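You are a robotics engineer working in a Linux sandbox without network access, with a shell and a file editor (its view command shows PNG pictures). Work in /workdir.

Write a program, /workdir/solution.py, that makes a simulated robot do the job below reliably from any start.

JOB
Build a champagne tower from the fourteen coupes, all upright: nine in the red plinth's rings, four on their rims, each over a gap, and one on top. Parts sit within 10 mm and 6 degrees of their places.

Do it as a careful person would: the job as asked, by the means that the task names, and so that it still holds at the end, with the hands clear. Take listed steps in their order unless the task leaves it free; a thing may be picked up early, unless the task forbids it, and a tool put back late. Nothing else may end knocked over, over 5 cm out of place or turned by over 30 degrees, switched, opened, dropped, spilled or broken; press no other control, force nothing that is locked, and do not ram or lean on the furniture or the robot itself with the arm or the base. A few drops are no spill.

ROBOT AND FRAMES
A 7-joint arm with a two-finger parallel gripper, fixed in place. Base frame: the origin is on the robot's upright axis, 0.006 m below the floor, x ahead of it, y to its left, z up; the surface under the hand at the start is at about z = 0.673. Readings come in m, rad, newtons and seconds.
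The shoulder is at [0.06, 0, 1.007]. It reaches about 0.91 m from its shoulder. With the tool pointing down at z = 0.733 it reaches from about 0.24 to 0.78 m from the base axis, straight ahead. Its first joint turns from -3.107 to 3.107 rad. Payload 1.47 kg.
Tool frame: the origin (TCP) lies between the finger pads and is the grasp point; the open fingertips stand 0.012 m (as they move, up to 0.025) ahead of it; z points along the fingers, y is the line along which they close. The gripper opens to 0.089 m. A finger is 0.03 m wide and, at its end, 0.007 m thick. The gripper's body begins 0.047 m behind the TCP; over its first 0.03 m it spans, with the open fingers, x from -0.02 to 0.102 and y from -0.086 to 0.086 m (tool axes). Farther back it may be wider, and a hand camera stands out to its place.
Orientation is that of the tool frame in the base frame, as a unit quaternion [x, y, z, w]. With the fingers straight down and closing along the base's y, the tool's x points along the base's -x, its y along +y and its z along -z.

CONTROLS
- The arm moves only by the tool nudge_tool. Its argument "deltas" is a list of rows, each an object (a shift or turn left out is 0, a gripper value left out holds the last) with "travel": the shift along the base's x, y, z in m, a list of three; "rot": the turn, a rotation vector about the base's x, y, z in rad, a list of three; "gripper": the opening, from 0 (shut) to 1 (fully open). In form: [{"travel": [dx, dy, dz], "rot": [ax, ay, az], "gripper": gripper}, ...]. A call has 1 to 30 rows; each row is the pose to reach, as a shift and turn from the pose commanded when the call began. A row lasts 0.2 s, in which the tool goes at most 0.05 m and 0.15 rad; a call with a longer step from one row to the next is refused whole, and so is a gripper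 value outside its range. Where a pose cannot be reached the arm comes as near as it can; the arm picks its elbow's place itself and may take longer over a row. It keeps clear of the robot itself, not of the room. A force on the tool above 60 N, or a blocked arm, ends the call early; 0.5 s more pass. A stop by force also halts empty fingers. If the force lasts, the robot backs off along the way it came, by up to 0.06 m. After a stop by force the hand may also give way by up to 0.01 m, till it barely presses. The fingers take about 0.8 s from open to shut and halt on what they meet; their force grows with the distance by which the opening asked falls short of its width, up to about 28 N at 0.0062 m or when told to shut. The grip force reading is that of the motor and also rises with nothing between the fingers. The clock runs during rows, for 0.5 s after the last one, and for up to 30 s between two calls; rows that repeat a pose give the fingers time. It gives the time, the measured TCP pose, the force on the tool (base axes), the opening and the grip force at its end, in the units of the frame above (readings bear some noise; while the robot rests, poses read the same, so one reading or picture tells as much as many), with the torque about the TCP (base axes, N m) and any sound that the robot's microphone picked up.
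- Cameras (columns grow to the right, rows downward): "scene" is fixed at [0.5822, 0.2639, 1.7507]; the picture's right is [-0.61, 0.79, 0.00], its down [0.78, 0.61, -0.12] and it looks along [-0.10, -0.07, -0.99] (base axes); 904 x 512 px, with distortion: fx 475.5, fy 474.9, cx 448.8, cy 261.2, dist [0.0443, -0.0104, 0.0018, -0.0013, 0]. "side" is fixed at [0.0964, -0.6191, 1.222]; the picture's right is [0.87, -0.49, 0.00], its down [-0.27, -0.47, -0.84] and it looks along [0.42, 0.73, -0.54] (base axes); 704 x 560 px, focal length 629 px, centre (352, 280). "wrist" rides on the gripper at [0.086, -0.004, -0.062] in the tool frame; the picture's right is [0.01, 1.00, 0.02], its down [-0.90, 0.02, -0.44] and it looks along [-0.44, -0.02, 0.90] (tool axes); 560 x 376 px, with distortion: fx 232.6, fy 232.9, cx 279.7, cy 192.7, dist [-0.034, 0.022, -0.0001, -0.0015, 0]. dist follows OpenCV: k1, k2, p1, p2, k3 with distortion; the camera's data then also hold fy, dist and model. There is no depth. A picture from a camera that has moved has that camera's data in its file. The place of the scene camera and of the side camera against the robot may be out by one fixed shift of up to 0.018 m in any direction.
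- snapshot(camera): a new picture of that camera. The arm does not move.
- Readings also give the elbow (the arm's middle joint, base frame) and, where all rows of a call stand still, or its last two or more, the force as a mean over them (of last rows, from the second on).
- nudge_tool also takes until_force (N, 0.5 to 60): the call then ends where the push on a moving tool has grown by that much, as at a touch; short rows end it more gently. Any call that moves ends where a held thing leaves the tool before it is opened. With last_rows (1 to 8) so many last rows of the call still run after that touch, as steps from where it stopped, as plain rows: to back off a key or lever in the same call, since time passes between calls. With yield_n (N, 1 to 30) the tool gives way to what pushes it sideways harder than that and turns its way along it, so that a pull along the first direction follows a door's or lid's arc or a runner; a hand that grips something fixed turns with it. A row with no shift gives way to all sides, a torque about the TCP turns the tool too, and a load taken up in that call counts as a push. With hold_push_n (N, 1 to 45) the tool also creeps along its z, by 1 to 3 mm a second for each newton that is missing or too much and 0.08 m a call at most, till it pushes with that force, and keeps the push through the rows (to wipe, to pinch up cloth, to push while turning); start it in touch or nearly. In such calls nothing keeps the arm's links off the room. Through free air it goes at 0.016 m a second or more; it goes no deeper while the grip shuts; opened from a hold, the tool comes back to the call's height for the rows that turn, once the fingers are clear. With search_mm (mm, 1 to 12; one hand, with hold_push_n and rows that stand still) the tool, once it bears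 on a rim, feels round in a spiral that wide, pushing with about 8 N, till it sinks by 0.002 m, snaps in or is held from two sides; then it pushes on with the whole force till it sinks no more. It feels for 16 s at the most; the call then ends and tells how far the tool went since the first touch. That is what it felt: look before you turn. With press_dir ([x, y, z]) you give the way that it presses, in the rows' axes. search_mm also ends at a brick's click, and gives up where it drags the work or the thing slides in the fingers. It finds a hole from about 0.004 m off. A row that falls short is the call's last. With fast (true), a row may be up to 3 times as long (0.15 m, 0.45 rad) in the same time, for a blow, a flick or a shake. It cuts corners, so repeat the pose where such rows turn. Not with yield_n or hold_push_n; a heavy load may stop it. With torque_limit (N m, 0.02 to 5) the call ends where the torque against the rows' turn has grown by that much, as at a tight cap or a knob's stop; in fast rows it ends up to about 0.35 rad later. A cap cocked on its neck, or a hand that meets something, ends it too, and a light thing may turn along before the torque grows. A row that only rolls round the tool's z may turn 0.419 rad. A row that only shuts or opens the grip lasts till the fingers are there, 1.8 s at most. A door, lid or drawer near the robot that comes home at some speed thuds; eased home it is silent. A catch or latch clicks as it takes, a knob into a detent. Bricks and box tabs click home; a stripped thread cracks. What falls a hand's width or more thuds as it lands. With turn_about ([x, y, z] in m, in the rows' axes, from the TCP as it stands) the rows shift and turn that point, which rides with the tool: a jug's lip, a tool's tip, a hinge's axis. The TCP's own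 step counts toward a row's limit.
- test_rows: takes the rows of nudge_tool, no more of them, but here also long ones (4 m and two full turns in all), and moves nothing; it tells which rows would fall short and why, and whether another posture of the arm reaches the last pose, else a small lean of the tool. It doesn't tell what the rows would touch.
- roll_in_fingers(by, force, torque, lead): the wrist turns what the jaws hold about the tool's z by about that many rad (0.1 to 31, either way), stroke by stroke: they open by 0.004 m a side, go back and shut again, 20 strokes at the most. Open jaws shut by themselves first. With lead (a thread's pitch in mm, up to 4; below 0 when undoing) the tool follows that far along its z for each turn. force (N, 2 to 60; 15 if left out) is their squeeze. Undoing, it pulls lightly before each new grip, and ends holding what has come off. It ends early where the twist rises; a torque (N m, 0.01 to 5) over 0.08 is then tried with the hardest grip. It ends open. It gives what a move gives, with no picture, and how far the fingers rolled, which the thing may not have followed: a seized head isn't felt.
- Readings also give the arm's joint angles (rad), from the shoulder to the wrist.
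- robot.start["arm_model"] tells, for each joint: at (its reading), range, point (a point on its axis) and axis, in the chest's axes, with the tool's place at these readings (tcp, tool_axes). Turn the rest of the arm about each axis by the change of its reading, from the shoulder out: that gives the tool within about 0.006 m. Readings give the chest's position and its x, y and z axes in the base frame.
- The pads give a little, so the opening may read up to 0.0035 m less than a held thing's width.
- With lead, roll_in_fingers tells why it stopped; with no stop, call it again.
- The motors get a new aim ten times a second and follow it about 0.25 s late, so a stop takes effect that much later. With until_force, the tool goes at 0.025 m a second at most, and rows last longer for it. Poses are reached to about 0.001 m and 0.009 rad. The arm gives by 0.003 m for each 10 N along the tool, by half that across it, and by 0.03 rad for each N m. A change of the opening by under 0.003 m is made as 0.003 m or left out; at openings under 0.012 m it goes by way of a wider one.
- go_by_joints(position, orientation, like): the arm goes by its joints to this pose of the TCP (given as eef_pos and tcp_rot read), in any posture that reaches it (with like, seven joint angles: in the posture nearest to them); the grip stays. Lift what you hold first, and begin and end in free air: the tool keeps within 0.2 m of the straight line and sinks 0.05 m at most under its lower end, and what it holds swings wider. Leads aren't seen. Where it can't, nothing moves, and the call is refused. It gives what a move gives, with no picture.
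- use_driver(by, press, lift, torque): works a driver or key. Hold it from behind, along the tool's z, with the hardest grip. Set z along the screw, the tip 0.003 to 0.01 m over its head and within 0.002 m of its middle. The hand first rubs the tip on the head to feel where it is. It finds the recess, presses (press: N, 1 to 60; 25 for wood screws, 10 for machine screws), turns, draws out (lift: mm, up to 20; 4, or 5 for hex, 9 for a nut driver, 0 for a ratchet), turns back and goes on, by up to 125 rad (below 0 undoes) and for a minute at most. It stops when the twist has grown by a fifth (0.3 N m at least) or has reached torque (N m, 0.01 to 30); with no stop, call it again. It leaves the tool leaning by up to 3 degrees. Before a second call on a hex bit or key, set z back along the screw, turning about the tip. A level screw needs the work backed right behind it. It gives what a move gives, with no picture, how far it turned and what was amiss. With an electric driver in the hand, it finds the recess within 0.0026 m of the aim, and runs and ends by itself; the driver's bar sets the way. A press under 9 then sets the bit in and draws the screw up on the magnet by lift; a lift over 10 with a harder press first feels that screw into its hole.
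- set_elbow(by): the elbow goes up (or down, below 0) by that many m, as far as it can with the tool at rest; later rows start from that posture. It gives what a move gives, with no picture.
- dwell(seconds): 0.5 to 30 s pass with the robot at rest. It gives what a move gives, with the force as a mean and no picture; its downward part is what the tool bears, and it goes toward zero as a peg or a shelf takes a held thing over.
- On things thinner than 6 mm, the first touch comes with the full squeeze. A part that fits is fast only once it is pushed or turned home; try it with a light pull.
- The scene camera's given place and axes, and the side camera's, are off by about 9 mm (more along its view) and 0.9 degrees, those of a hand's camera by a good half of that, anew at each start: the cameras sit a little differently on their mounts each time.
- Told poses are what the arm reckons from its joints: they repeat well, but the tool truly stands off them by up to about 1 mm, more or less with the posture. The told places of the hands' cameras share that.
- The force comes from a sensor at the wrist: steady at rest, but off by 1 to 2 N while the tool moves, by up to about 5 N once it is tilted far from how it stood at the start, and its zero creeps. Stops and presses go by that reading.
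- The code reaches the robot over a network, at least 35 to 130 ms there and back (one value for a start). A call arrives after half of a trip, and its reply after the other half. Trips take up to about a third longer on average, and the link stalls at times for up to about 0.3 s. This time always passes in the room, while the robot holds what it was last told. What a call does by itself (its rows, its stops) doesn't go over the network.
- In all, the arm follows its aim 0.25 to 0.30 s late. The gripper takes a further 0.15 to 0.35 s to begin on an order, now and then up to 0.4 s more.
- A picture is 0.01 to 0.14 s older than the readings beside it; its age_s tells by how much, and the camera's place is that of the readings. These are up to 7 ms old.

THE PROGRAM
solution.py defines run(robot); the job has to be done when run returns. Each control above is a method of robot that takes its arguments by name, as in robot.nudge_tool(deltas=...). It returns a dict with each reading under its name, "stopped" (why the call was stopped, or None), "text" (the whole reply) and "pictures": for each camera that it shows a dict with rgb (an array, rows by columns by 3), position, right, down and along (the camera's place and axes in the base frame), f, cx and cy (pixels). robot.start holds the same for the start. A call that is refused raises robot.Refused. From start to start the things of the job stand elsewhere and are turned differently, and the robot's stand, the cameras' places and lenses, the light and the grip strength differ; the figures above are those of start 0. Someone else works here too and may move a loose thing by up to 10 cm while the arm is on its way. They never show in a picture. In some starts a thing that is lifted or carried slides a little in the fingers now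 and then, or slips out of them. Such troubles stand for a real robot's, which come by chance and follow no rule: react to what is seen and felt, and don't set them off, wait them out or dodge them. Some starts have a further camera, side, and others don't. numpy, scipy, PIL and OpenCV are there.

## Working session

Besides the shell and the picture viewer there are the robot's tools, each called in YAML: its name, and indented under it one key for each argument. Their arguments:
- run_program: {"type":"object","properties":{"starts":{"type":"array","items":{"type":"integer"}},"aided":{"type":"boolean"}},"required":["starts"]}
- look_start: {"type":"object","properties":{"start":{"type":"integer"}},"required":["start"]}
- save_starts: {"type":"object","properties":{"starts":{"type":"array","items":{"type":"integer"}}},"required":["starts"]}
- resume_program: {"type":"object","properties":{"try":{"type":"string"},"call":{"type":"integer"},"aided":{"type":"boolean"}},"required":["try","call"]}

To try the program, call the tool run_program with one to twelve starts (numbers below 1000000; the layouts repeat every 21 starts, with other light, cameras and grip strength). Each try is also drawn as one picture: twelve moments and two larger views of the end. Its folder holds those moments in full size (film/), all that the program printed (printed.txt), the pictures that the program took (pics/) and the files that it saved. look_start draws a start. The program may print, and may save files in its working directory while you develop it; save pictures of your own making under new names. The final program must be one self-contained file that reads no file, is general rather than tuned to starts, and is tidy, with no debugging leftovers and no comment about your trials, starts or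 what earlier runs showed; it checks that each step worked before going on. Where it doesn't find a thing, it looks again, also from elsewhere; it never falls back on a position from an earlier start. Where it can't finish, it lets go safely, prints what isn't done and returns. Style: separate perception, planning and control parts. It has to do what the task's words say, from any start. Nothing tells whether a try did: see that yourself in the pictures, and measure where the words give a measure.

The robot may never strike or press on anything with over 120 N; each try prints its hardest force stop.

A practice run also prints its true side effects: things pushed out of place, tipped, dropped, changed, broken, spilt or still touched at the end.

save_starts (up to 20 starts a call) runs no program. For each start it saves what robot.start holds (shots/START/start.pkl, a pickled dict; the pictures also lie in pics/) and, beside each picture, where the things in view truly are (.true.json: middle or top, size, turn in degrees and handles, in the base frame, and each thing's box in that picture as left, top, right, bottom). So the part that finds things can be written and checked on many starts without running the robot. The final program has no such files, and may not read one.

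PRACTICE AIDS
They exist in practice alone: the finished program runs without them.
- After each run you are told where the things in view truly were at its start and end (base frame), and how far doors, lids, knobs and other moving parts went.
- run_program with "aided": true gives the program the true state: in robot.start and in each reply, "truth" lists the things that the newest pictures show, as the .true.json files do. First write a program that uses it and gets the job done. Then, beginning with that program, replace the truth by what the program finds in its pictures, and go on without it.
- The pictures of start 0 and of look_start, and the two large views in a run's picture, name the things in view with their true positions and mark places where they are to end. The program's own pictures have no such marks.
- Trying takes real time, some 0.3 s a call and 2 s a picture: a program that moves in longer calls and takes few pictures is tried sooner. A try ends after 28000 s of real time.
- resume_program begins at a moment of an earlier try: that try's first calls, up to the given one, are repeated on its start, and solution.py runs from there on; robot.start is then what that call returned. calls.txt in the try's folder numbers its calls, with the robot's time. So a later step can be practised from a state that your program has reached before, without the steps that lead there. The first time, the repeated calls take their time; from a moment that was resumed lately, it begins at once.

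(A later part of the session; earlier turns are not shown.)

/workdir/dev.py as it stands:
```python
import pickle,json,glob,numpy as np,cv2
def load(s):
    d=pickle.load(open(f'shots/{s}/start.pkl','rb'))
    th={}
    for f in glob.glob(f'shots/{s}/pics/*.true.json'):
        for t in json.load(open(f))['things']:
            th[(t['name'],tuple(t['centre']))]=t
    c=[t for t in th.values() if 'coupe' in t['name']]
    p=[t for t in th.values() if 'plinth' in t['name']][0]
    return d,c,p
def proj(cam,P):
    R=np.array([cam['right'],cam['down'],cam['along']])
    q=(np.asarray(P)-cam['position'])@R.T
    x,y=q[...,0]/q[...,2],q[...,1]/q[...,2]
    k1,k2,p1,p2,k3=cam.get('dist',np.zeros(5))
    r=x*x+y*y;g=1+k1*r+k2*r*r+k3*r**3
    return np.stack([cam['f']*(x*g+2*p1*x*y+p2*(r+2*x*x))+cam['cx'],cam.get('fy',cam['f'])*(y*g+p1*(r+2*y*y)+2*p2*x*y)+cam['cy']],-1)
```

View /workdir/z.png

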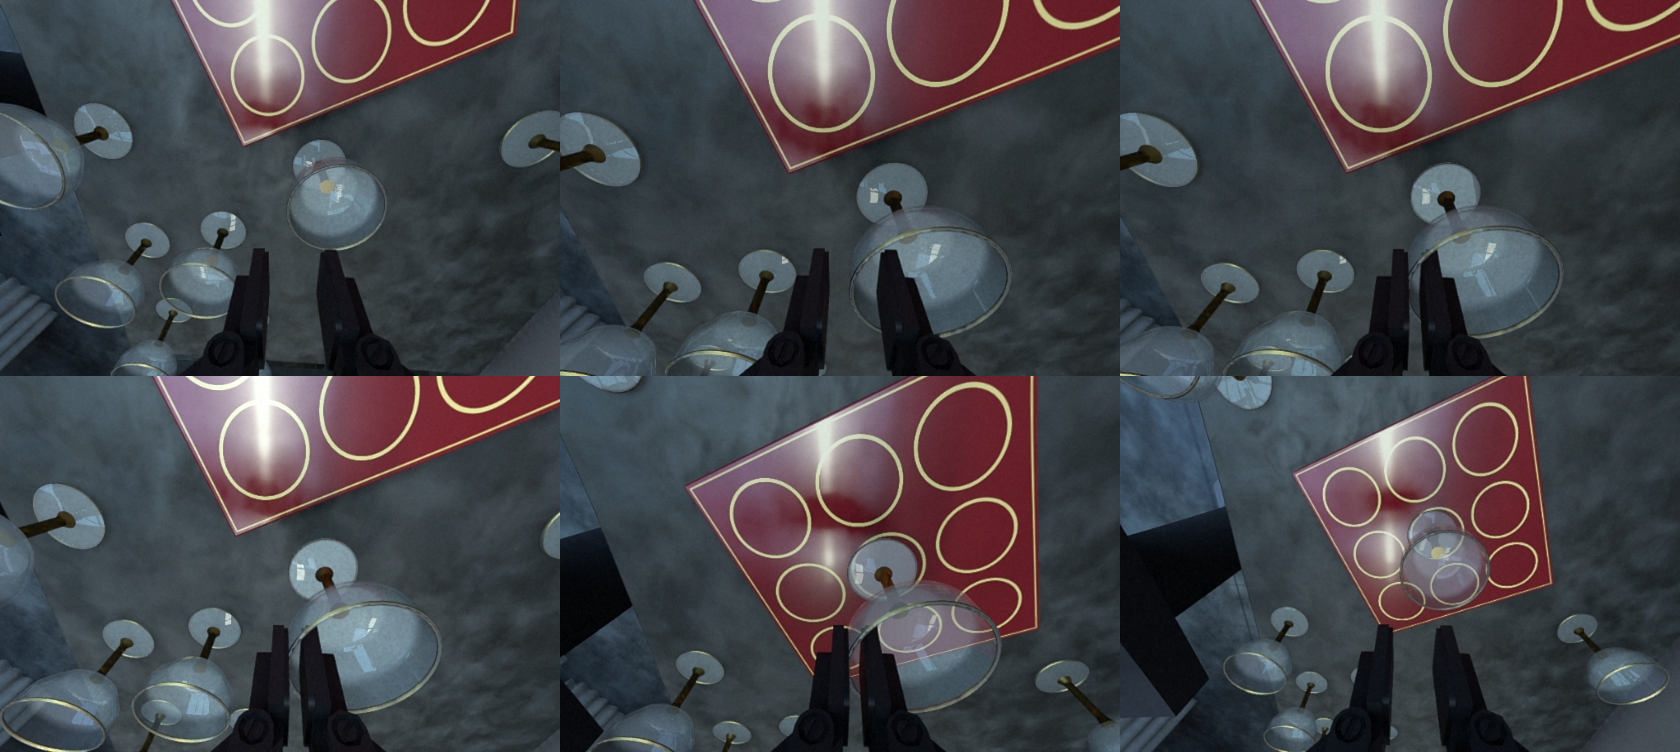

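```bash
cd /workdir; python3 -c "
import pickle,cv2,numpy as np
L=pickle.load(open('runs/003_start0/log.pkl','rb'))
ims=[r['pictures']['wrist']['rgb'][...,::-1] for r in L if 'wrist' in r['pictures']]
a=cv2.resize(ims[0][120:270,260:410],(750,750),interpolation=cv2.INTER_CUBIC)
b=cv2.resize(ims[4][140:360,250:470],(750,750),interpolation=cv2.INTER_CUBIC)
cv2.imwrite('z.png',np.hstack([a,b]))
"
```

```text
(no output)
```

View /workdir/z.png

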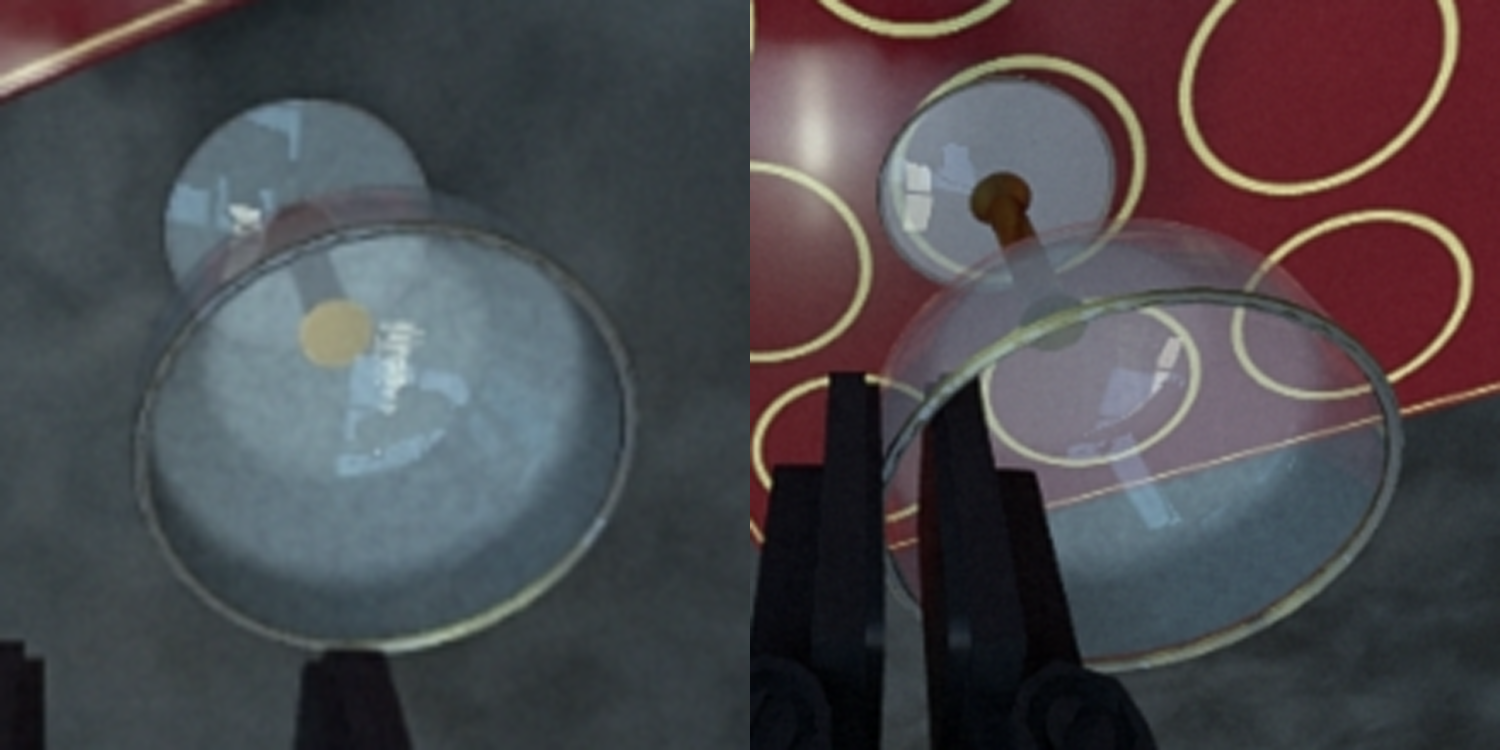

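```bash
cd /workdir; cat > exp/base.py <<'E'
import pickle, time
import numpy as np, cv2
from scipy.spatial.transform import Rotation as Rot
LOG=[]
S=np.array([0.06,0,1.007]); UP=np.array([0,0,1.])
def wrap(a): return (a+np.pi)%(2*np.pi)-np.pi
def rz(a): return Rot.from_rotvec([0,0,a]).as_matrix()
def bearing(p): return np.arctan2(p[1]-S[1],p[0]-S[0])
def tool_rot(az,tilt=0.0):
    return rz(az)@np.diag([1.,-1,-1])@Rot.from_rotvec([0,tilt,0]).as_matrix()
def heading(R): return np.arctan2(R[0,1],-R[1,1])
def wrist(p,R):
    f=p-0.247*R[:,2]; b=bearing(f); d=np.array([np.cos(b),np.sin(b),0]); u=d-R[:,2]*(d@R[:,2])
    return f-0.076*u/np.linalg.norm(u)
def span(p,R): return np.linalg.norm(wrist(p,R)-S)
def swing(p0,R0,p1,R1,n=24):
    out=[]
    b0,b1=bearing(p0),bearing(p1); r0,r1=np.hypot(*(p0-S)[:2]),np.hypot(*(p1-S)[:2])
    h0,h1=b0+wrap(heading(R0)-b0),b1+wrap(heading(R1)-b1)
    A,B=rz(-h0)@R0,rz(-h1)@R1; w=Rot.from_matrix(B@A.T).as_rotvec()
    n=int(np.ceil(max(np.hypot(np.hypot(r1-r0,p1[2]-p0[2]),max(r0,r1)*(b1-b0))/0.045,np.hypot(h1-h0,np.linalg.norm(w))/0.13,1)))
    for t in np.arange(1,n+1)/n:
        b=b0+t*(b1-b0);r=r0+t*(r1-r0)
        out.append((np.array([S[0]+r*np.cos(b),r*np.sin(b),p0[2]+t*(p1[2]-p0[2])]),rz(h0+t*(h1-h0))@Rot.from_rotvec(t*w).as_matrix()@A))
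    return out
class Arm:
    def __init__(s,robot): s.robot=robot; s.r=robot.start; s.cp,s.cR=s.p,s.R
    @property
    def p(s): return np.array(s.r['eef_pos'])
    @property
    def R(s): return Rot.from_quat(s.r['tcp_rot']).as_matrix()
    def rows(s,poses): return [{'travel':list(p-s.cp),'rot':list(Rot.from_matrix(R@s.cR.T).as_rotvec())} for p,R in poses]
    def follow(s,poses,grip=None,tag='',hold=1,**kw):
        poses=poses+[poses[-1]]*hold
        for i in range(0,len(poses),30):
            rows=s.rows(poses[i:i+30])
            if grip is not None:
                for r in rows: r['gripper']=grip/0.089
            r=s.r=s.robot.nudge_tool(deltas=rows,**kw)
            if r['stopped']: s.cp,s.cR=s.p,s.R; break
            s.cp,s.cR=poses[i:i+30][-1]
        p,R=poses[-1]
        print(tag,'t %.1f'%r['time'],'err',np.round((s.p-p)*1000,1),np.round(Rot.from_matrix(s.R@R.T).as_rotvec()*1000),'span %.3f'%span(p,R),'F',r['ft_force'],r.get('mean force'),'op',r['opening'],'q',r['joint angles'],r['stopped'])
        return r
    def go(s,p,R,**kw): return s.follow(swing(s.cp,s.cR,np.array(p),R),**kw)
    def line(s,p,step=0.045,**kw):
        n=max(1,int(np.ceil(np.linalg.norm(p-s.cp)/step)))
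        return s.follow([(s.cp+(p-s.cp)*(i+1)/n,s.cR) for i in range(n)],**kw)
    def snap(s,tag,cam='wrist',**kw):
        r=s.robot.snapshot(camera=cam); r=dict(r); r['tag']=tag; r['p']=s.p; r['R']=s.R; r['op']=s.r['opening']; r.update(kw); LOG.append(r)
        return r
def save(): pickle.dump(LOG,open('log.pkl','wb'))
E
cat exp/base.py - > solution.py <<'E'
def run(robot):
    try: go(robot)
    finally: save()
def go(robot):
    a=Arm(robot); r=dict(robot.start); r.update(tag='start',p=a.p,R=a.R); LOG.append(r)
    th=robot.start['truth']
    pl=[t for t in th if 'plinth' in t['name']][0]
    cs=[t for t in th if 'coupe' in t['name']]
    cam=robot.start['pictures']['wrist']; off=a.R.T@(cam['position']-a.p); ax=a.R.T@(cam['along']-0.12*cam['down'])
    C=np.r_[pl['centre'][:2],pl['foot_top_z'][1]]; b=bearing(C); z0=pl['foot_top_z'][0]
    sg=np.sign(wrap(heading(a.R)-bearing(a.p)))
    for psi,tilts in [(140,[0]),(100,[-15,0]),(60,[35]),(0,[0,10,20]),(0,[45,35,25]),(-60,[35]),(-100,[-15,0]),(-140,[0])]:
        for t in tilts:
            R=tool_rot(b+sg*np.radians(psi),np.radians(t)); p=C-0.37*R@ax-R@off
            if 0.22<span(p,R)<0.63 and np.hypot(*(wrist(p,R)-S)[:2])>0.12:
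                if psi==140: print(robot.test_rows(deltas=a.rows([(p,R),(p+[0.5,0,0],R)])))
                a.go(p,R,tag=f'cal {psi} {t}',hold=2); a.snap('cal'); break
    for k,angs in [(-1,[-75,-50,-25,0,25,50]),(1,[75,50,25,0,-25,-50])]:
        for an in angs:
            f=b+sg*np.radians(an); R=tool_rot(f+k*sg*np.pi/2); p=np.array([0.06+0.5*np.cos(f),0.5*np.sin(f),z0+0.33])
            a.go(p,R,tag=f'survey {an}'); a.snap('survey')
        a.snap('scene','scene')
    Rr=cs[0]['size'][1]/2; top=cs[0]['foot_top_z'][1]; H=cs[0]['size'][2]
    yaw=np.radians(pl['yaw']); slots=[C+rz(yaw)@np.array([i,j,0])*0.3055*pl['size'][0] for i,j in [(1,1),(1,-1),(-1,1),(-1,-1),(0,0)]]
    slots.sort(key=lambda q:-np.linalg.norm(q-S))
    P=[np.array(c['centre'][:2]) for c in cs]; P.sort(key=lambda q:-np.linalg.norm(q-S[:2]))
    def near(r):
        print('   truth',[(k['centre'],k['yaw'],k['tilt'],k['foot_top_z']) for k in r['truth'] if 'coupe' in k['name'] and np.linalg.norm(np.array(k['centre'][:2])-a.p[:2])<0.06])
    def grasp(xy,z,az,t,side,depth):
        R=tool_rot(az,t); fw=np.array([np.cos(az),np.sin(az),0])
        A=-depth*np.tan(t); B=min(depth/max(np.tan(t),1e-6),0.03*np.cos(t))
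        corner=np.r_[xy,z-depth]-fw*(A+B)/2-side*R[:,1]*(Rr-0.003)
        return corner-R@[-0.015,0,0.024],R
    def best(xy,z,others,t,side,depth):
        o=[]
        for psi in np.radians(np.arange(-130,131,10)):
            if t>0.3 and abs(psi)>0.9: continue
            p,R=grasp(xy,z,bearing(xy)+psi,t,side,depth)
            if max(span(p,R),span(p+UP*(H+0.05),R))>0.642 or span(p,R)<0.17: continue
            pts=np.array([p+R@[x,-side*0.024,0.01] for x in (-.02,0,.02)])[:,:2]
            cl=min([np.linalg.norm(pts-q,axis=1).min()-Rr for q in others]+[0.02])
            if cl>0.003: o.append((cl-0.002*abs(psi),p,R))
        return max(o,key=lambda k:k[0])[1:] if o else None
    done=[]
    for n,(slot,t,depth) in enumerate(zip(slots,[50,30,15,0,0],[0.016,0.016,0.016,0.012,0.016])):
        t=np.radians(t); found=None
        for i,xy in enumerate(P):
            for side in ((1,-1) if n%2 else (-1,1)):
                g=best(xy,top,P[:i]+P[i+1:],t,side,depth); d=best(slot[:2],slot[2]+H,done,t,side,depth)
                if g and d: found=1; break
            if found: break
        if not found: print('none',n); continue
        P.pop(i); p,R=g; print('PICK',n,i,np.degrees(t),side,'r',np.linalg.norm(xy-S[:2]))
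        kw=dict(side=side,tilt=t,xy=xy)
        a.go(p+UP*0.1,R,grip=0.024,tag='over',hold=0); a.line(p+UP*0.035,tag='hover'); r=a.snap('hover',**kw); near(r)
        if min(np.linalg.norm(np.array(k['centre'][:2])-xy) for k in r['truth'])>0.003: print('MOVED'); continue
        a.line(p,step=0.005,until_force=3,tag='down'); a.snap('down',**kw)
        a.line(a.cp,grip=0,tag='close'); near(a.snap('closed',**kw))
        a.line(p+UP*0.02,step=0.007,tag='lift',hold=3); near(a.snap('held',**kw))
        a.line(p+UP*(H+0.05),tag='lift',hold=0)
        q,R=d; a.go(np.r_[q[:2],a.cp[2]],R,tag='carry'); near(a.snap('held',**kw))
        a.line(q+UP*0.01,tag='lower',hold=3); near(a.snap('held',**kw))
        a.line(q-UP*0.005,step=0.0015,until_force=2,tag='set')
        a.line(a.cp,grip=0.02,tag='open'); a.line(a.cp+UP*0.035,step=0.012,tag='up'); near(a.snap('placed',**kw)); done.append(slot[:2])
        a.line(a.cp+UP*0.05,tag='up',hold=0)
E
```

```text
(no output)
```

run_program:
  starts: [8,2]
  aided: true

```text
start 8: the program ran to its end; ended at 157 s after 138 calls; force stops 0; side effects: none; picture: runs/004_start8/film.png
truly, at the start (base frame, m): red plinth middle [0.454, 0.294, 0.8], turned 1.0 degrees; champagne coupe middle [0.273, 0.466, 0.839], turned 142.0 degrees; champagne coupe middle [0.259, 0.195, 0.839], turned 159.0 degrees; champagne coupe middle [0.385, 0.488, 0.839], turned 1.0 degrees; champagne coupe middle [0.444, 0.063, 0.839], turned -82.0 degrees; champagne coupe middle [0.678, 0.409, 0.839], turned 69.0 degrees; champagne coupe middle [0.575, 0.033, 0.839], turned 19.0 degrees; champagne coupe middle [0.314, 0.579, 0.839], turned -86.0 degrees; champagne coupe middle [0.341, 0.092, 0.839], turned -133.0 degrees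; champagne coupe middle [0.423, 0.628, 0.839], turned -92.0 degrees; champagne coupe middle [0.325, -0.042, 0.839], turned 105.0 degrees; champagne coupe middle [0.586, 0.703, 0.839], turned 16.0 degrees; champagne coupe middle [0.451, -0.071, 0.839], turned 76.0 degrees; champagne coupe middle [0.532, 0.49, 0.839], turned 159.0 degrees; champagne coupe middle [0.553, -0.072, 0.839], turned 66.0 degrees
truly, at the end (base frame, m): red plinth middle [0.454, 0.294, 0.8], turned 1.0 degrees; champagne coupe middle [0.273, 0.466, 0.839], turned 142.0 degrees; champagne coupe middle [0.259, 0.195, 0.839], turned 159.0 degrees; champagne coupe middle [0.376, 0.201, 0.854], turned -17.0 degrees; champagne coupe middle [0.444, 0.063, 0.839], turned -82.0 degrees; champagne coupe middle [0.536, 0.379, 0.854], turned 75.0 degrees; champagne coupe middle [0.575, 0.033, 0.839], turned 19.0 degrees; champagne coupe middle [0.364, 0.381, 0.854], turned -101.0 degrees; champagne coupe middle [0.341, 0.092, 0.839], turned -133.0 degrees; champagne coupe middle [0.538, 0.212, 0.854], turned -130.0 degrees; champagne coupe middle [0.325, -0.042, 0.839], turned 105.0 degrees; champagne coupe middle [0.586, 0.703, 0.839], turned 16.0 degrees; champagne coupe middle [0.451, -0.071, 0.839], turned 76.0 degrees; champagne coupe middle [0.455, 0.29, 0.854], turned 118.0 degrees; champagne coupe middle [0.553, -0.072, 0.839], turned 66.0 degrees
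1. 0.] span 0.478 F [0.5, 0.1, -0.2] None op 0.0198 q [-0.389, 0.597, 1.653, 1.859, -0.611, 1.375, 0.529] None
PICK 4 1 0.0 -1 r 0.5863181730084784
over t 139.9 err [-0.1  0.1 -0.4] [-2.  8.  2.] span 0.562 F [0.2, 0.3, 0.4] None op 0.024 q [0.096, 0.763, 1.274, 1.4, -0.717, 1.499, 0.349] None
hover t 141.1 err [-0.4 -0.8  0.2] [-3.  1.  2.] span 0.538 F [0.2, 0.2, -0.1] None op 0.024 q [0.056, 0.827, 1.255, 1.541, -0.796, 1.363, 0.403] None
   truth [([0.385, 0.488, 0.839], 1.0, 0, [0.793, 0.885])]
down t 143.5 err [-0.7 -0.4 -0.1] [-1.  2.  2.] span 0.528 F [0.4, 0.2, 0.1] None op 0.024 q [0.059, 0.857, 1.213, 1.592, -0.827, 1.29, 0.421] None
close t 144.9 err [-0.7  0.2  1.9] [5. 7. 2.] span 0.528 F [0.1, 0.2, 2.7] [0.2, 0.11, 1.62] op 0.007 q [0.056, 0.857, 1.218, 1.59, -0.822, 1.29, 0.417] None
   truth [([0.386, 0.487, 0.84], 2.0, 2, [0.792, 0.888])]
lift t 146.8 err [-0.5 -0.1 -0.4] [-1.  2.  2.] span 0.534 F [0.5, -0.2, -0.6] [0.41, -0.07, -0.6] op 0.0067 q [0.061, 0.833, 1.227, 1.564, -0.799, 1.325, 0.407] None
   truth [([0.387, 0.486, 0.856], 2.0, 4, [0.806, 0.906])]
lift t 148.0 err [-0.5 -0.7  0.2] [-4.  3.  2.] span 0.581 F [0.7, 0.0, -0.4] None op 0.0067 q [0.131, 0.744, 1.299, 1.288, -0.71, 1.604, 0.33] None
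carry t 150.4 err [-0.6 -0.3  0.1] [-5.  3.  2.] span 0.408 F [0.6, 0.0, -0.6] None op 0.0064 q [-1.293, 0.794, 2.169, 2.14, -0.632, 1.538, 0.485] None
   truth [([0.373, 0.205, 0.975], -18.0, 5, [0.924, 1.026])]
lower t 152.2 err [-0.8 -0.6 -0.3] [-4.  1.  2.] span 0.340 F [0.6, 0.1, -0.4] [0.72, 0.24, -0.87] op 0.0064 q [-1.276, 0.805, 1.948, 2.389, -0.785, 1.244, 0.534] None
   truth [([0.374, 0.205, 0.858], -18.0, 5, [0.807, 0.909])]
set t 153.5 err [-0.2 -0.6 13.7] [-5.  3.  2.] span 0.334 F [0.5, 0.0, 0.2] None op 0.0064 q [-1.274, 0.803, 1.944, 2.389, -0.787, 1.241, 0.534] stopped in row 3: the force on the tool changed by as much as was asked; the commanded pose now lies on the row's line, as far along as the tool got
open t 154.8 err [ 0.   0.  -0.1] [0. 0. 0.] span 0.341 F [0.4, -0.1, 0.3] [0.45, -0.05, 0.12] op 0.0198 q [-1.274, 0.803, 1.944, 2.389, -0.787, 1.241, 0.534] None
up t 156.2 err [-0.7  0.  -0.3] [ 2.  1. -0.] span 0.358 F [0.5, 0.2, 0.0] None op 0.0198 q [-1.295, 0.813, 2.028, 2.332, -0.735, 1.332, 0.518] None
   truth [([0.376, 0.201, 0.854], -17.0, 0, [0.808, 0.9])]
up t 157.2 err [-0.5  0.  -0.2] [ 5. -3.  2.] span 0.387 F [0.3, 0.1, 0.0] None op 0.0198 q [-1.306, 0.813, 2.126, 2.229, -0.67, 1.452, 0.499] None

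start 2: the program ran to its end; ended at 165 s after 138 calls; force stops 0; side effects: none; picture: runs/004_start2/film.png
truly, at the start (base frame, m): red plinth middle [0.529, 0.39, 0.62], turned 114.0 degrees; champagne coupe middle [0.103, 0.337, 0.656], turned -119.0 degrees; champagne coupe middle [0.369, 0.098, 0.656], turned -122.0 degrees; champagne coupe middle [0.204, 0.385, 0.656], turned 34.0 degrees; champagne coupe middle [0.478, 0.147, 0.656], turned -33.0 degrees; champagne coupe middle [0.318, 0.452, 0.656], turned -16.0 degrees; champagne coupe middle [0.478, 0.003, 0.656], turned 95.0 degrees; champagne coupe middle [0.218, 0.244, 0.656], turned 173.0 degrees; champagne coupe middle [0.569, -0.093, 0.656], turned -176.0 degrees; champagne coupe middle [0.405, 0.61, 0.656], turned -47.0 degrees; champagne coupe middle [0.554, 0.096, 0.656], turned -51.0 degrees; champagne coupe middle [0.122, 0.637, 0.656], turned -34.0 degrees; champagne coupe middle [0.636, 0.147, 0.656], turned 71.0 degrees; champagne coupe middle [0.135, 0.5, 0.656], turned -127.0 degrees; champagne coupe middle [0.411, 0.242, 0.656], turned 151.0 degrees
truly, at the end (base frame, m): red plinth middle [0.529, 0.39, 0.62], turned 114.0 degrees; champagne coupe middle [0.103, 0.337, 0.656], turned -119.0 degrees; champagne coupe middle [0.369, 0.098, 0.656], turned -122.0 degrees; champagne coupe middle [0.204, 0.385, 0.656], turned 34.0 degrees; champagne coupe middle [0.478, 0.147, 0.656], turned -33.0 degrees; champagne coupe middle [0.327, 0.45, 0.656], turned -16.0 degrees; champagne coupe middle [0.478, 0.003, 0.656], turned 95.0 degrees; champagne coupe middle [0.218, 0.244, 0.656], turned 173.0 degrees; champagne coupe middle [0.569, -0.093, 0.656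], turned -176.0 degrees; champagne coupe middle [0.405, 0.61, 0.656], turned -47.0 degrees; champagne coupe middle [0.554, 0.096, 0.656], turned -51.0 degrees; champagne coupe middle [0.122, 0.637, 0.656], turned -34.0 degrees; champagne coupe middle [0.636, 0.147, 0.656], turned 71.0 degrees; champagne coupe middle [0.135, 0.5, 0.656], turned -127.0 degrees; champagne coupe middle [0.411, 0.242, 0.656], turned 151.0 degrees
0.07, -0.09, 0.05] op 0.02 q [0.393, 1.126, 0.897, 1.37, 2.084, -1.002, -2.806] None
up t 140.7 err [ 18.6 -46.   13.9] [  51. -133.  322.] span 0.493 F [-0.2, -0.1, 0.0] None op 0.02 q [0.37, 1.079, 0.941, 1.37, 2.115, -1.058, -2.829] None
   truth []
up t 141.7 err [ 18.9 -46.   13.3] [  51. -133.  322.] span 0.495 F [-0.1, -0.2, -0.4] None op 0.02 q [0.351, 1.025, 1.0, 1.333, 2.157, -1.147, -2.871] None
PICK 4 0 0.0 -1 r 0.5174263232577174
over t 145.3 err [ 19.  -44.8  14.1] [ -85. -117.  321.] span 0.445 F [0.2, 0.3, 0.0] None op 0.0239 q [-0.752, 0.984, 0.915, 1.311, 2.258, -1.103, -3.04] None
hover t 146.6 err [ 18.7 -45.6  13.2] [ -87. -111.  321.] span 0.443 F [-0.1, -0.2, 0.1] None op 0.0239 q [-0.728, 1.072, 0.857, 1.344, 2.19, -0.998, -2.983] None
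   truth []
down t 149.0 err [ 19.5 -45.8  14.3] [ -87. -111.  321.] span 0.445 F [-0.1, -0.1, 0.2] None op 0.0239 q [-0.696, 1.115, 0.798, 1.333, 2.183, -0.937, -2.974] None
close t 150.6 err [ 19.4 -45.8  14.3] [ -87. -111.  321.] span 0.445 F [-0.1, -0.1, 0.2] [-0.1, -0.08, 0.2] op 0.0 q [-0.696, 1.115, 0.798, 1.333, 2.183, -0.937, -2.974] None
   truth []
lift t 152.5 err [ 18.8 -45.9  13.8] [ -87. -111.  321.] span 0.443 F [-0.2, -0.2, 0.0] [-0.19, -0.08, 0.08] op 0.0 q [-0.71, 1.084, 0.82, 1.342, 2.197, -0.967, -2.985] None
   truth []
lift t 153.7 err [ 18.8 -45.9  14.5] [ -87. -113.  321.] span 0.450 F [-0.1, 0.1, -0.1] None op 0.0 q [-0.756, 0.956, 0.955, 1.255, 2.281, -1.187, -3.07] None
carry t 156.4 err [ 18.4 -45.2  14.2] [  18. -140.  322.] span 0.458 F [-0.1, -0.3, 0.2] None op 0.0 q [-0.138, 0.93, 1.11, 1.473, 2.183, -1.171, -2.96] None
   truth []
lower t 158.3 err [ 19.5 -46.   13.9] [  20. -139.  319.] span 0.451 F [-0.1, -0.3, 0.1] [0.17, -0.03, -0.4] op 0.0 q [-0.089, 1.065, 0.977, 1.557, 2.04, -0.981, -2.843] None
   truth []
set t 161.3 err [ 19.4 -45.8  14. ] [  20. -139.  319.] span 0.452 F [-0.3, -0.1, 0.3] None op 0.0 q [-0.079, 1.086, 0.958, 1.557, 2.019, -0.958, -2.829] None
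open t 162.7 err [ 19.4 -45.8  14.1] [  20. -139.  319.] span 0.452 F [-0.1, -0.1, 0.3] [-0.18, -0.01, 0.24] op 0.02 q [-0.079, 1.086, 0.958, 1.557, 2.019, -0.958, -2.829] None
up t 164.1 err [ 18.8 -46.5  13.9] [  20. -139.  319.] span 0.450 F [-0.1, -0.1, 0.0] None op 0.02 q [-0.106, 1.038, 1.009, 1.557, 2.061, -1.012, -2.859] None
   truth []
up t 165.1 err [ 18.9 -45.6  14.2] [  20. -139.  319.] span 0.452 F [-0.1, -0.2, 0.0] None op 0.02 q [-0.133, 0.984, 1.079, 1.522, 2.119, -1.101, -2.908] None
```

```bash
cd /workdir; head -26 runs/004_start2/printed.txt | sed 's/F \[.*op [0-9.]* //' | cut -c1-520; echo; grep 'PICK\|truth\|none\|^cal' runs/004_start8/printed.txt | sed 's/F \[.*op [0-9.]* //'| cut -c1-200
```

```text
{'stopped': None, 'text': 'would fall short: row 2 (row 2: the arm is stretched; short by 0.296 m and 0.0 rad; no clear posture reaches the last pose from here)', 'would fall short': 'row 2 (row 2: the arm is stretched; short by 0.296 m and 0.0 rad; no clear posture reaches the last pose from here)', 'truth': [{'name': 'red plinth', 'centre': [0.529, 0.39, 0.62], 'size': [0.232, 0.232, 0.015], 'yaw': 114.0, 'tilt': 0, 'foot_top_z': [0.612, 0.627]}, {'name': 'champagne coupe', 'centre': [0.103, 0.337, 0.656], 'size'
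cal 140 0 t 2.2 err [-0.8  0.2  0.1] [-0. -0.  2.] span 0.494 q [2.993, -0.653, -1.997, 1.78, -0.651, 1.147, -1.932] None
cal 100 -15 t 3.7 err [ 17.6 -44.   13.7] [ 68. 113. 327.] span 0.541 q [3.06, -1.206, -1.567, 1.669, -1.328, 1.588, -1.185] None
cal 60 35 t 6.5 err [ 18.1 -44.8  13.7] [ 165. -213.  225.] span 0.463 q [2.244, -1.684, -1.395, 1.902, -1.141, 1.196, -1.103] None
cal 0 0 t 9.5 err [ 18.8 -46.3  13.9] [  30. -137.  321.] span 0.626 q [3.061, -1.285, -1.559, 1.236, -1.401, 1.576, 0.152] None
cal 0 45 t 12.0 err [ 18.8 -46.   13.2] [-129. -270.  183.] span 0.247 q [1.904, -1.449, -1.562, 2.721, -2.34, 0.937, 0.812] None
cal -60 35 t 14.8 err [ 18.7 -45.8  13.8] [-268.  -35.  226.] span 0.467 q [3.047, -1.276, -1.47, 1.951, -1.864, 2.019, 1.777] None
cal -100 -15 t 17.6 err [ 18.9 -46.4  14. ] [-97. -82. 326.] span 0.545 q [2.702, -1.597, -1.223, 1.389, -1.52, 1.892, 1.7] None
cal -140 0 t 19.8 err [ 18.3 -45.9  13.8] [-114.   86.  320.] span 0.497 q [2.793, -1.491, -1.241, 1.56, -1.464, 2.04, 2.677] None
survey -75 t 24.0 err [ 18.8 -46.5  14. ] [-67. 129. 320.] span 0.461 q [1.669, -1.541, -1.066, 1.593, -1.607, 2.199, 1.962] None
survey -50 t 25.8 err [ 18.9 -45.5  13.8] [-114.   86.  325.] span 0.461 q [2.011, -1.508, -1.101, 1.667, -1.536, 2.154, 1.963] None
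survey -25 t 27.7 err [ 18.4 -45.6  13.6] [-137.   27.  320.] span 0.461 q [2.356, -1.475, -1.126, 1.754, -1.461, 2.108, 1.986] None
survey 0 t 29.6 err [ 18.1 -45.7  13.6] [-143.  -31.  324.] span 0.461 q [2.719, -1.429, -1.15, 1.836, -1.382, 2.061, 2.014] None
survey 25 t 31.5 err [ 18.2 -46.   13.7] [-110.  -87.  322.] span 0.461 q [3.058, -1.286, -1.218, 1.918, -1.243, 1.913, 2.028] None
survey 50 t 33.5 err [ 18.6 -45.9  14. ] [ -65. -129.  316.] span 0.461 q [2.922, -0.017, -1.328, 2.073, -0.169, 1.124, 1.358] None
survey 75 t 40.0 err [ 18.2 -45.8  13.6] [  8. 142. 317.] span 0.461 q [2.651, -0.101, -0.684, 2.178, 0.084, 1.002, -1.965] None
survey 50 t 41.9 err [ 18.8 -45.6  14.1] [ 65. 129. 320.] span 0.461 q [2.424, -0.098, -0.939, 2.152, 0.073, 1.018, -2.009] None
survey 25 t 43.9 err [ 19.5 -46.1  14.5] [112.  84. 320.] span 0.461 q [2.1, -0.028, -1.101, 2.098, 0.133, 1.035, -2.089] None
survey 0 t 45.8 err [ 19.3 -45.9  14.3] [138.  35. 324.] span 0.461 q [1.784, 0.202, -1.318, 2.005, 0.38, 1.105, -2.292] None
survey -25 t 47.6 err [ 18.8 -46.4  13.8] [139. -31. 318.] span 0.461 q [1.264, 0.377, -1.304, 1.911, 0.548, 1.18, -2.395] None
survey -50 t 49.6 err [ 18.8 -46.   13.8] [112. -87. 322.] span 0.461 q [0.777, 0.497, -1.295, 1.824, 0.66, 1.244, -2.438] None
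PICK 0 0 50.0 -1 r 0.7008031107236896
over t 54.3 err [ 20.6 -46.4  15.4] [ -31. -312.  151.] span 0.467 q [1.613, 0.738, -0.698, 1.859, 2.651, 0.405, -2.621] None
hover t 55.4 err [ 18.7 -46.1  13.7] [ -29. -309.  154.] span 0.485 q [1.642, 0.93, -0.731, 1.836, 2.772, 0.529, -2.611] None
   truth []
down t 57.8 err [ 19.2 -45.8  13.8] [ -29. -309.  154.] span 0.498 q [1.628, 1.025, -0.717, 1.801, 2.838, 0.571, -2.625] None

{'stopped': None, 'text': 'would fall short: row 2 (row 2: the arm is stretched; short by 0.299 m and 0.0 rad; no clear posture reaches the last pose from here)', 'would fall short': 'row 2 (row 2: th
cal 140 0 t 2.6 err [ 0.5  0.1 -0.1] [-2.  4. -1.] span 0.512 q [0.951, -0.059, -0.274, 1.723, -0.016, 1.478, -2.405] None
cal 100 -15 t 4.9 err [0.4 0.5 0.1] [-4.  2.  3.] span 0.513 q [1.049, 0.007, -0.058, 1.716, -0.26, 1.473, -1.365] None
cal 60 35 t 7.7 err [ 0.3 -0.1  0.1] [ 2.  2. -1.] span 0.430 q [0.747, -0.269, -0.614, 2.094, 0.48, 1.283, -1.681] None
cal 0 0 t 10.8 err [-0.  -0.2 -0.1] [ 1. -2. -5.] span 0.563 q [0.756, 0.173, -0.103, 1.449, 0.017, 1.52, 0.017] None
cal 0 35 t 12.8 err [0.  0.2 0.2] [ 4. -2. -2.] span 0.263 q [0.754, -0.935, -0.054, 2.724, -0.119, 0.742, 0.131] None
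cal -60 35 t 15.6 err [ 0.3  0.3 -0.1] [-0. -1. -1.] span 0.450 q [0.056, -0.286, 1.04, 2.016, -0.384, 1.246, 1.611] None
cal -100 -15 t 18.4 err [ 0.4 -0.1  0.4] [ 1. -1. -0.] span 0.533 q [-0.288, 0.108, 0.628, 1.621, 0.197, 1.468, 1.419] None
cal -140 0 t 20.7 err [ 0.5 -0.1  0.3] [-1. -6.  1.] span 0.525 q [-0.155, -0.005, 0.73, 1.663, 0.0, 1.48, 2.377] None
PICK 0 1 50.0 -1 r 0.7410836659919041
   truth [([0.678, 0.409, 0.839], 69.0, 0, [0.793, 0.885])]
   truth [([0.678, 0.409, 0.839], 69.0, 0, [0.793, 0.885])]
   truth [([0.678, 0.409, 0.859], 69.0, 0, [0.812, 0.905])]
   truth [([0.535, 0.379, 0.98], 74.0, 1, [0.933, 1.026])]
   truth [([0.536, 0.379, 0.863], 74.0, 1, [0.816, 0.91])]
   truth [([0.536, 0.379, 0.854], 75.0, 0, [0.808, 0.9])]
PICK 1 1 29.999999999999996 1 r 0.7253640465311194
   truth [([0.423, 0.628, 0.839], -92.0, 0, [0.793, 0.885])]
   truth [([0.423, 0.627, 0.839], -92.0, 1, [0.792, 0.886])]
   truth [([0.423, 0.627, 0.86], -92.0, 1, [0.813, 0.906])]
   truth [([0.538, 0.212, 0.981], -128.0, 1, [0.934, 1.028])]
   truth [([0.539, 0.212, 0.864], -128.0, 1, [0.817, 0.911])]
   truth [([0.538, 0.212, 0.854], -130.0, 0, [0.808, 0.9])]
PICK 2 1 14.999999999999998 -1 r 0.680355789274994
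   truth [([0.532, 0.49, 0.839], 159.0, 0, [0.793, 0.885])]
   truth [([0.533, 0.491, 0.839], 157.0, 1, [0.792, 0.886])]
   truth [([0.533, 0.489, 0.857], 157.0, 2, [0.809, 0.906])]
   truth [([0.454, 0.292, 0.979], 118.0, 2, [0.93, 1.027])]
   truth [([0.454, 0.292, 0.862], 118.0, 3, [0.814, 0.911])]
   truth [([0.455, 0.29, 0.854], 118.0, 0, [0.808, 0.9])]
PICK 3 1 0.0 1 r 0.6322633944804965
   truth [([0.314, 0.579, 0.839], -86.0, 0, [0.793, 0.885])]
   truth [([0.313, 0.58, 0.839], -85.0, 1, [0.792, 0.886])]
   truth [([0.31, 0.58, 0.857], -85.0, 3, [0.807, 0.906])]
   truth [([0.366, 0.378, 0.979], -101.0, 4, [0.929, 1.028])]
   truth [([0.366, 0.378, 0.861], -101.0, 4, [0.811, 0.911])]
   truth [([0.364, 0.381, 0.854], -101.0, 0, [0.808, 0.9])]
PICK 4 1 0.0 -1 r 0.5863181730084784
   truth [([0.385, 0.488, 0.839], 1.0, 0, [0.793, 0.885])]
   truth [([0.386, 0.487, 0.84], 2.0, 2, [0.792, 0.888])]
   truth [([0.387, 0.486, 0.856], 2.0, 4, [0.806, 0.906])]
   truth [([0.373, 0.205, 0.975], -18.0, 5, [0.924, 1.026])]
   truth [([0.374, 0.205, 0.858], -18.0, 5, [0.807, 0.909])]
   truth [([0.376, 0.201, 0.854], -17.0, 0, [0.808, 0.9])]
```

```bash
cd /workdir; python3 - <<'E'
from dev import *
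for s in range(24):
    d,c,p=load(s); print(s,d['joint angles'],d['elbow'],d['chest position'],d['chest axes'][0])
E
cat >> exp/base.py <<'E'
class Kin:
    def __init__(s,start):
        m=start['arm_model']; A=np.array(start['chest axes']); o=np.array(start['chest position'])
        s.at=np.array(m['at']); s.lim=np.array(m['range']); s.pt=np.array(m['point'])@A+o; s.ax=np.array(m['axis'])@A
        s.tcp=np.array(m['tcp'])@A+o; s.R=(np.array(m['tool_axes'])@A).T
    def fk(s,q):
        T=Rot.from_rotvec(s.ax*(q-s.at)[:,None]).as_matrix(); R=np.eye(3); t=np.zeros(3); pts=[];axs=[]
        for Ti,p,a in zip(T,s.pt,s.ax):
            pts.append(R@p+t); axs.append(R@a); t=t+R@(p-Ti@p); R=R@Ti
        return R@s.tcp+t,R@s.R,np.array(pts),np.array(axs)
    def ik(s,p,R):
        b=bearing(p); q=np.array([b,0,0,1.7,0,1.4,-wrap(heading(R)-b)]); free=[0,1,3,4,5,6]
        for _ in range(60):
            tp,tR,pts,axs=s.fk(q); e=np.r_[p-tp,Rot.from_matrix(R@tR.T).as_rotvec()]
            if np.linalg.norm(e)<1e-4: return q if np.all((q>s.lim[:,0])&(q<s.lim[:,1])) else None
            J=np.vstack([np.cross(axs,tp-pts).T,axs.T])[:,free]
            d=np.linalg.solve(J.T@J+1e-5*np.eye(6),J.T@e); q[free]+=d*min(1,0.3/np.abs(d).max())
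E
cat exp/base.py - > solution.py <<'E'
def run(robot):
    a=Arm(robot); k=Kin(robot.start)
    th=robot.start['truth']
    pl=[t for t in th if 'plinth' in t['name']][0]; z0=pl['foot_top_z'][0]
    for r,f,z,psi,t in [(0.45,0.5,0.35,140,0),(0.45,0.5,0.35,-100,0),(0.68,0.0,0.25,30,0),(0.25,0.9,0.3,60,0),(0.8,0.9,0.25,0,45),(0.5,0.5,0.3,60,35),(0.5,0.52,0.3,60,35),(0.55,1.4,0.3,90,0)]:
        R=tool_rot(f+np.radians(psi),np.radians(t)); p=np.array([0.06+r*np.cos(f),r*np.sin(f),z0+z]); q=k.ik(p,R)
        print('want',None if q is None else np.round(q,3))
        if q is None: continue
        t0=time.time()
        try: a.r=robot.go_by_joints(position=list(p),orientation=list(Rot.from_matrix(R).as_quat()),like=list(q))
        except robot.Refused as e: print('refused',e); continue
        if r==0.68: print(a.r['text'])
        print(' got',a.r['joint angles'],a.r['time'],round(time.time()-t0,1),np.round((a.p-p)*1000,1),np.round(Rot.from_matrix(a.R@R.T).as_rotvec()*1000)); a.cp,a.cR=p,R
        a.line(p-UP*0.09,tag=' dn'); a.line(p,tag=' up')
    a.line(p+[0,0.5,0],tag='short'); print(a.r['text'],[k for k in a.r])
E
```

```text
0 [0.483, -0.023, 0.007, 1.923, 0.0, 1.241, -2.651] [0.1, 0.022, 1.301] [0.0001, 0.0, 1.007] [1.0, -0.0004, 0.0]
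1 [1.208, -0.576, -0.592, 1.894, -0.312, 1.735, -2.499] [0.0441, -0.125, 1.2761] [-0.0, 0.0001, 1.0072] [1.0, 0.0001, 0.0]
2 [1.777, -0.478, -1.253, 2.19, -0.497, 1.159, -2.365] [0.133, -0.1082, 1.275] [-0.0002, -0.0002, 1.0069] [1.0, -0.0002, 0.0]
3 [0.749, -0.258, -0.01, 2.351, -0.003, 1.049, -2.4] [0.043, -0.017, 1.3042] [-0.0001, -0.0001, 1.0068] [1.0, 0.0003, 0.0]
4 [0.705, -0.042, 0.009, 1.756, 0.0, 1.428, -2.428] [0.0899, 0.026, 1.302] [0.0, -0.0002, 1.0069] [1.0, -0.0003, 0.0]
5 [1.213, -0.234, 0.005, 1.71, 0.002, 1.665, -1.925] [0.054, -0.016, 1.3039] [-0.0001, 0.0001, 1.0071] [1.0, 0.0, 0.0]
6 [1.1, -0.182, 0.003, 2.14, 0.0, 1.182, -2.04] [0.059, -0.001, 1.3051] [-0.0, 0.0001, 1.0069] [1.0, 0.0002, 0.0]
7 [1.035, -0.38, 0.007, 2.091, 0.002, 1.433, -2.101] [0.0291, -0.052, 1.298] [0.0001, -0.0, 1.007] [1.0, 0.0004, 0.0]
8 [1.325, 0.054, 0.002, 1.6, 0.0, 1.487, -1.815] [0.076, 0.0659, 1.2971] [0.0, 0.0001, 1.0071] [1.0, 0.0004, 0.0]
9 [1.155, -0.45, -0.01, 2.154, -0.005, 1.438, -1.997] [0.0281, -0.0741, 1.294] [-0.0, 0.0001, 1.0071] [1.0, -0.0002, 0.0]
10 [-0.602, -0.211, -0.115, 1.944, -0.023, 1.408, 2.431] [0.0481, 0.001, 1.3041] [-0.0, -0.0002, 1.007] [1.0, 0.0002, 0.0]
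11 [1.251, -0.379, -0.801, 2.098, -0.278, 1.321, -2.585] [0.072, -0.0831, 1.2929] [0.0, 0.0, 1.0069] [1.0, -0.0001, 0.0]
12 [0.604, 0.044, 0.073, 1.454, -0.002, 1.642, -2.463] [0.1109, 0.0401, 1.2968] [0.0001, 0.0, 1.0072] [1.0, 0.0001, 0.0]
13 [0.962, -0.599, -0.29, 2.197, -0.161, 1.525, -2.41] [0.002, -0.1101, 1.2768] [0.0001, -0.0, 1.0071] [1.0, -0.0004, 0.0]
14 [1.051, -0.33, 0.009, 2.203, 0.003, 1.267, -2.084] [0.0368, -0.0388, 1.3009] [0.0001, -0.0001, 1.007] [1.0, 0.0001, 0.0]
15 [-0.862, -0.25, 0.239, 2.381, 0.07, 1.005, 2.475] [0.055, 0.0248, 1.304] [0.0, 0.0, 1.0069] [1.0, 0.0, 0.0]
16 [0.721, -0.152, -0.007, 1.773, -0.002, 1.522, -2.428] [0.0661, 0.0049, 1.3048] [0.0001, -0.0002, 1.0069] [1.0, 0.0003, 0.0]
17 [1.351, -0.131, 0.014, 1.909, 0.002, 1.361, -1.777] [0.062, 0.0138, 1.304] [0.0001, 0.0, 1.0072] [1.0, -0.0002, 0.0]
18 [-1.646, -0.803, 1.044, 1.99, 0.672, 1.62, 2.405] [0.12, 0.189, 1.2288] [0.0001, 0.0002, 1.007] [1.0, 0.0004, 0.0]
19 [1.171, -0.639, -0.656, 1.995, -0.374, 1.67, -2.562] [0.035, -0.1429, 1.2671] [-0.0, 0.0, 1.0072] [1.0, 0.0004, 0.0]
20 [1.264, 0.883, -1.679, 2.019, 0.902, 1.368, 2.416] [0.1771, 0.197, 1.197] [0.0, -0.0, 1.0068] [1.0, 0.0004, 0.0]
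21 [1.826, -0.604, -1.511, 2.011, -0.642, 1.243, -2.58] [0.1521, -0.146, 1.25] [0.0001, 0.0002, 1.0071] [1.0, -0.0004, 0.0]
22 [1.513, -0.23, 0.007, 1.841, 0.002, 1.531, -1.621] [0.0591, -0.016, 1.3039] [-0.0001, 0.0, 1.0073] [1.0, 0.0, 0.0]
23 [1.086, -0.164, 0.005, 2.3, 0.002, 1.005, -2.049] [0.0611, 0.0031, 1.305] [0.0, 0.0, 1.007] [1.0, -0.0002, 0.0]
```

run_program:
  starts: [2]
  aided: true

```text
start 2: the program ran to its end; ended at 44 s after 25 calls; force stops 0; side effects: none; picture: runs/005_start2/film.png
truly, at the start (base frame, m): red plinth middle [0.529, 0.39, 0.62], turned 114.0 degrees; champagne coupe middle [0.103, 0.337, 0.656], turned -119.0 degrees; champagne coupe middle [0.369, 0.098, 0.656], turned -122.0 degrees; champagne coupe middle [0.204, 0.385, 0.656], turned 34.0 degrees; champagne coupe middle [0.478, 0.147, 0.656], turned -33.0 degrees; champagne coupe middle [0.318, 0.452, 0.656], turned -16.0 degrees; champagne coupe middle [0.478, 0.003, 0.656], turned 95.0 degrees; champagne coupe middle [0.218, 0.244, 0.656], turned 173.0 degrees; champagne coupe middle [0.569, -0.093, 0.656], turned -176.0 degrees; champagne coupe middle [0.405, 0.61, 0.656], turned -47.0 degrees; champagne coupe middle [0.554, 0.096, 0.656], turned -51.0 degrees; champagne coupe middle [0.122, 0.637, 0.656], turned -34.0 degrees; champagne coupe middle [0.636, 0.147, 0.656], turned 71.0 degrees; champagne coupe middle [0.135, 0.5, 0.656], turned -127.0 degrees; champagne coupe middle [0.411, 0.242, 0.656], turned 151.0 degrees
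truly, at the end (base frame, m): red plinth middle [0.529, 0.39, 0.62], turned 114.0 degrees; champagne coupe middle [0.103, 0.337, 0.656], turned -119.0 degrees; champagne coupe middle [0.369, 0.098, 0.656], turned -122.0 degrees; champagne coupe middle [0.204, 0.385, 0.656], turned 34.0 degrees; champagne coupe middle [0.478, 0.147, 0.656], turned -33.0 degrees; champagne coupe middle [0.318, 0.452, 0.656], turned -16.0 degrees; champagne coupe middle [0.478, 0.003, 0.656], turned 95.0 degrees; champagne coupe middle [0.218, 0.244, 0.656], turned 173.0 degrees; champagne coupe middle [0.569, -0.093, 0.656], turned -176.0 degrees; champagne coupe middle [0.405, 0.61, 0.656], turned -47.0 degrees; champagne coupe middle [0.554, 0.096, 0.656], turned -51.0 degrees; champagne coupe middle [0.122, 0.637, 0.656], turned -34.0 degrees; champagne coupe middle [0.636, 0.147, 0.656], turned 71.0 degrees; champagne coupe middle [0.135, 0.5, 0.656], turned -127.0 degrees; champagne coupe middle [0.411, 0.242, 0.656], turned 151.0 degrees
03, 1.312, -0.012, -0.056, 0.007] None
 up t 28.0 err [ 0.2 -0.3  0.3] [ 3. -0.  2.] span 0.572 F [-0.1, 0.4, 0.3] None op 0.0888 q [0.894, 0.899, 0.007, 1.388, -0.014, 0.068, 0.009] None
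want [ 0.31   0.072  0.     2.228  0.84   0.816 -1.824]
 got [0.3, 0.07, 0.009, 2.229, 0.84, 0.815, -1.822] 30.8 1.3 [ 0.2 -0.3  0.5] [-0.  0. -1.]
 dn t 32.0 err [-0.4 -0.2 -0.2] [ 1.  2. -1.] span 0.371 F [-0.1, 0.2, 0.1] None op 0.0888 q [0.29, 0.262, 0.049, 2.253, 1.023, 0.665, -2.053] None
 up t 33.1 err [-0.3 -0.3  0. ] [-2. -1. -2.] span 0.384 F [-0.1, 0.1, 0.2] None op 0.0888 q [0.288, 0.07, 0.021, 2.231, 0.836, 0.813, -1.82] None
want [ 0.33   0.072  0.     2.228  0.84   0.816 -1.824]
 got [0.298, 0.072, 0.031, 2.229, 0.836, 0.813, -1.82] 33.9 0.4 [ 0.1 -0.2 -0.1] [-2.  2. -3.]
 dn t 35.1 err [-0.4 -0.7 -0.1] [-0.  1. -4.] span 0.371 F [-0.1, 0.0, 0.2] None op 0.0888 q [0.29, 0.262, 0.07, 2.253, 1.018, 0.66, -2.051] None
 up t 36.4 err [-0.1 -0.5  0.3] [-2.  2. -3.] span 0.384 F [0.0, 0.2, 0.1] None op 0.0888 q [0.286, 0.07, 0.042, 2.231, 0.834, 0.813, -1.819] None
want [ 1.4    0.316  0.     1.797  0.     1.029 -1.571]
 got [1.356, 0.314, 0.049, 1.801, -0.021, 1.026, -1.557] 39.1 1.2 [ 0.3  0.2 -0.5] [ 2. -2.  1.]
 dn t 41.1 err [ 0.5 -0.1  0.5] [ 2. -2.  1.] span 0.478 F [-0.1, 0.0, 0.0] None op 0.0888 q [1.34, 0.442, 0.065, 1.892, -0.042, 0.808, -1.543] None
 up t 42.4 err [-0.3  0.4  0.6] [ 2. -2.  1.] span 0.498 F [0.0, -0.2, 0.1] None op 0.0888 q [1.319, 0.316, 0.093, 1.798, -0.037, 1.028, -1.546] None
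short t 44.2 err [  -0.5 -340.9   -0.4] [ 2. -2.  1.] span 0.982 F [-0.1, -0.1, 0.1] None op 0.0888 q [1.426, 1.131, 0.063, 0.449, -0.059, 1.56, -1.518] None
time: 44.2
eef_pos: [0.153, 0.7011, 0.9116]
tcp_rot: [0.085, 0.996, 0.001, 0.001]
ft_force: [-0.1, -0.1, 0.1]
moment: [0.02, -0.03, 0.01]
opening: 0.0888
grip_force: 0.0
joint angles: [1.426, 1.131, 0.063, 0.449, -0.059, 1.56, -1.518]
elbow: [0.0979, 0.285, 1.084]
out of reach, approached as far as the arm can: row 4 (row 4: the arm is stretched; short by 0.008 m and 0.0 rad)
joints allow a turn about the tool's z of: [4.712, -1.571]
chest position: [-0.0002, -0.0002, 1.0069]
chest axes: [[1.0, 0.0, 0.0], [0.0, 1.0, 0.0], [0.0, 0.0, 1.0]] ['stopped', 'text', 'time', 'eef_pos', 'tcp_rot', 'ft_force', 'moment', 'opening', 'grip_force', 'joint angles', 'elbow', 'out of reach, approached as far as the arm can', "joints allow a turn about the tool's z of", 'chest position', 'chest axes', 'truth', 'pictures']
```

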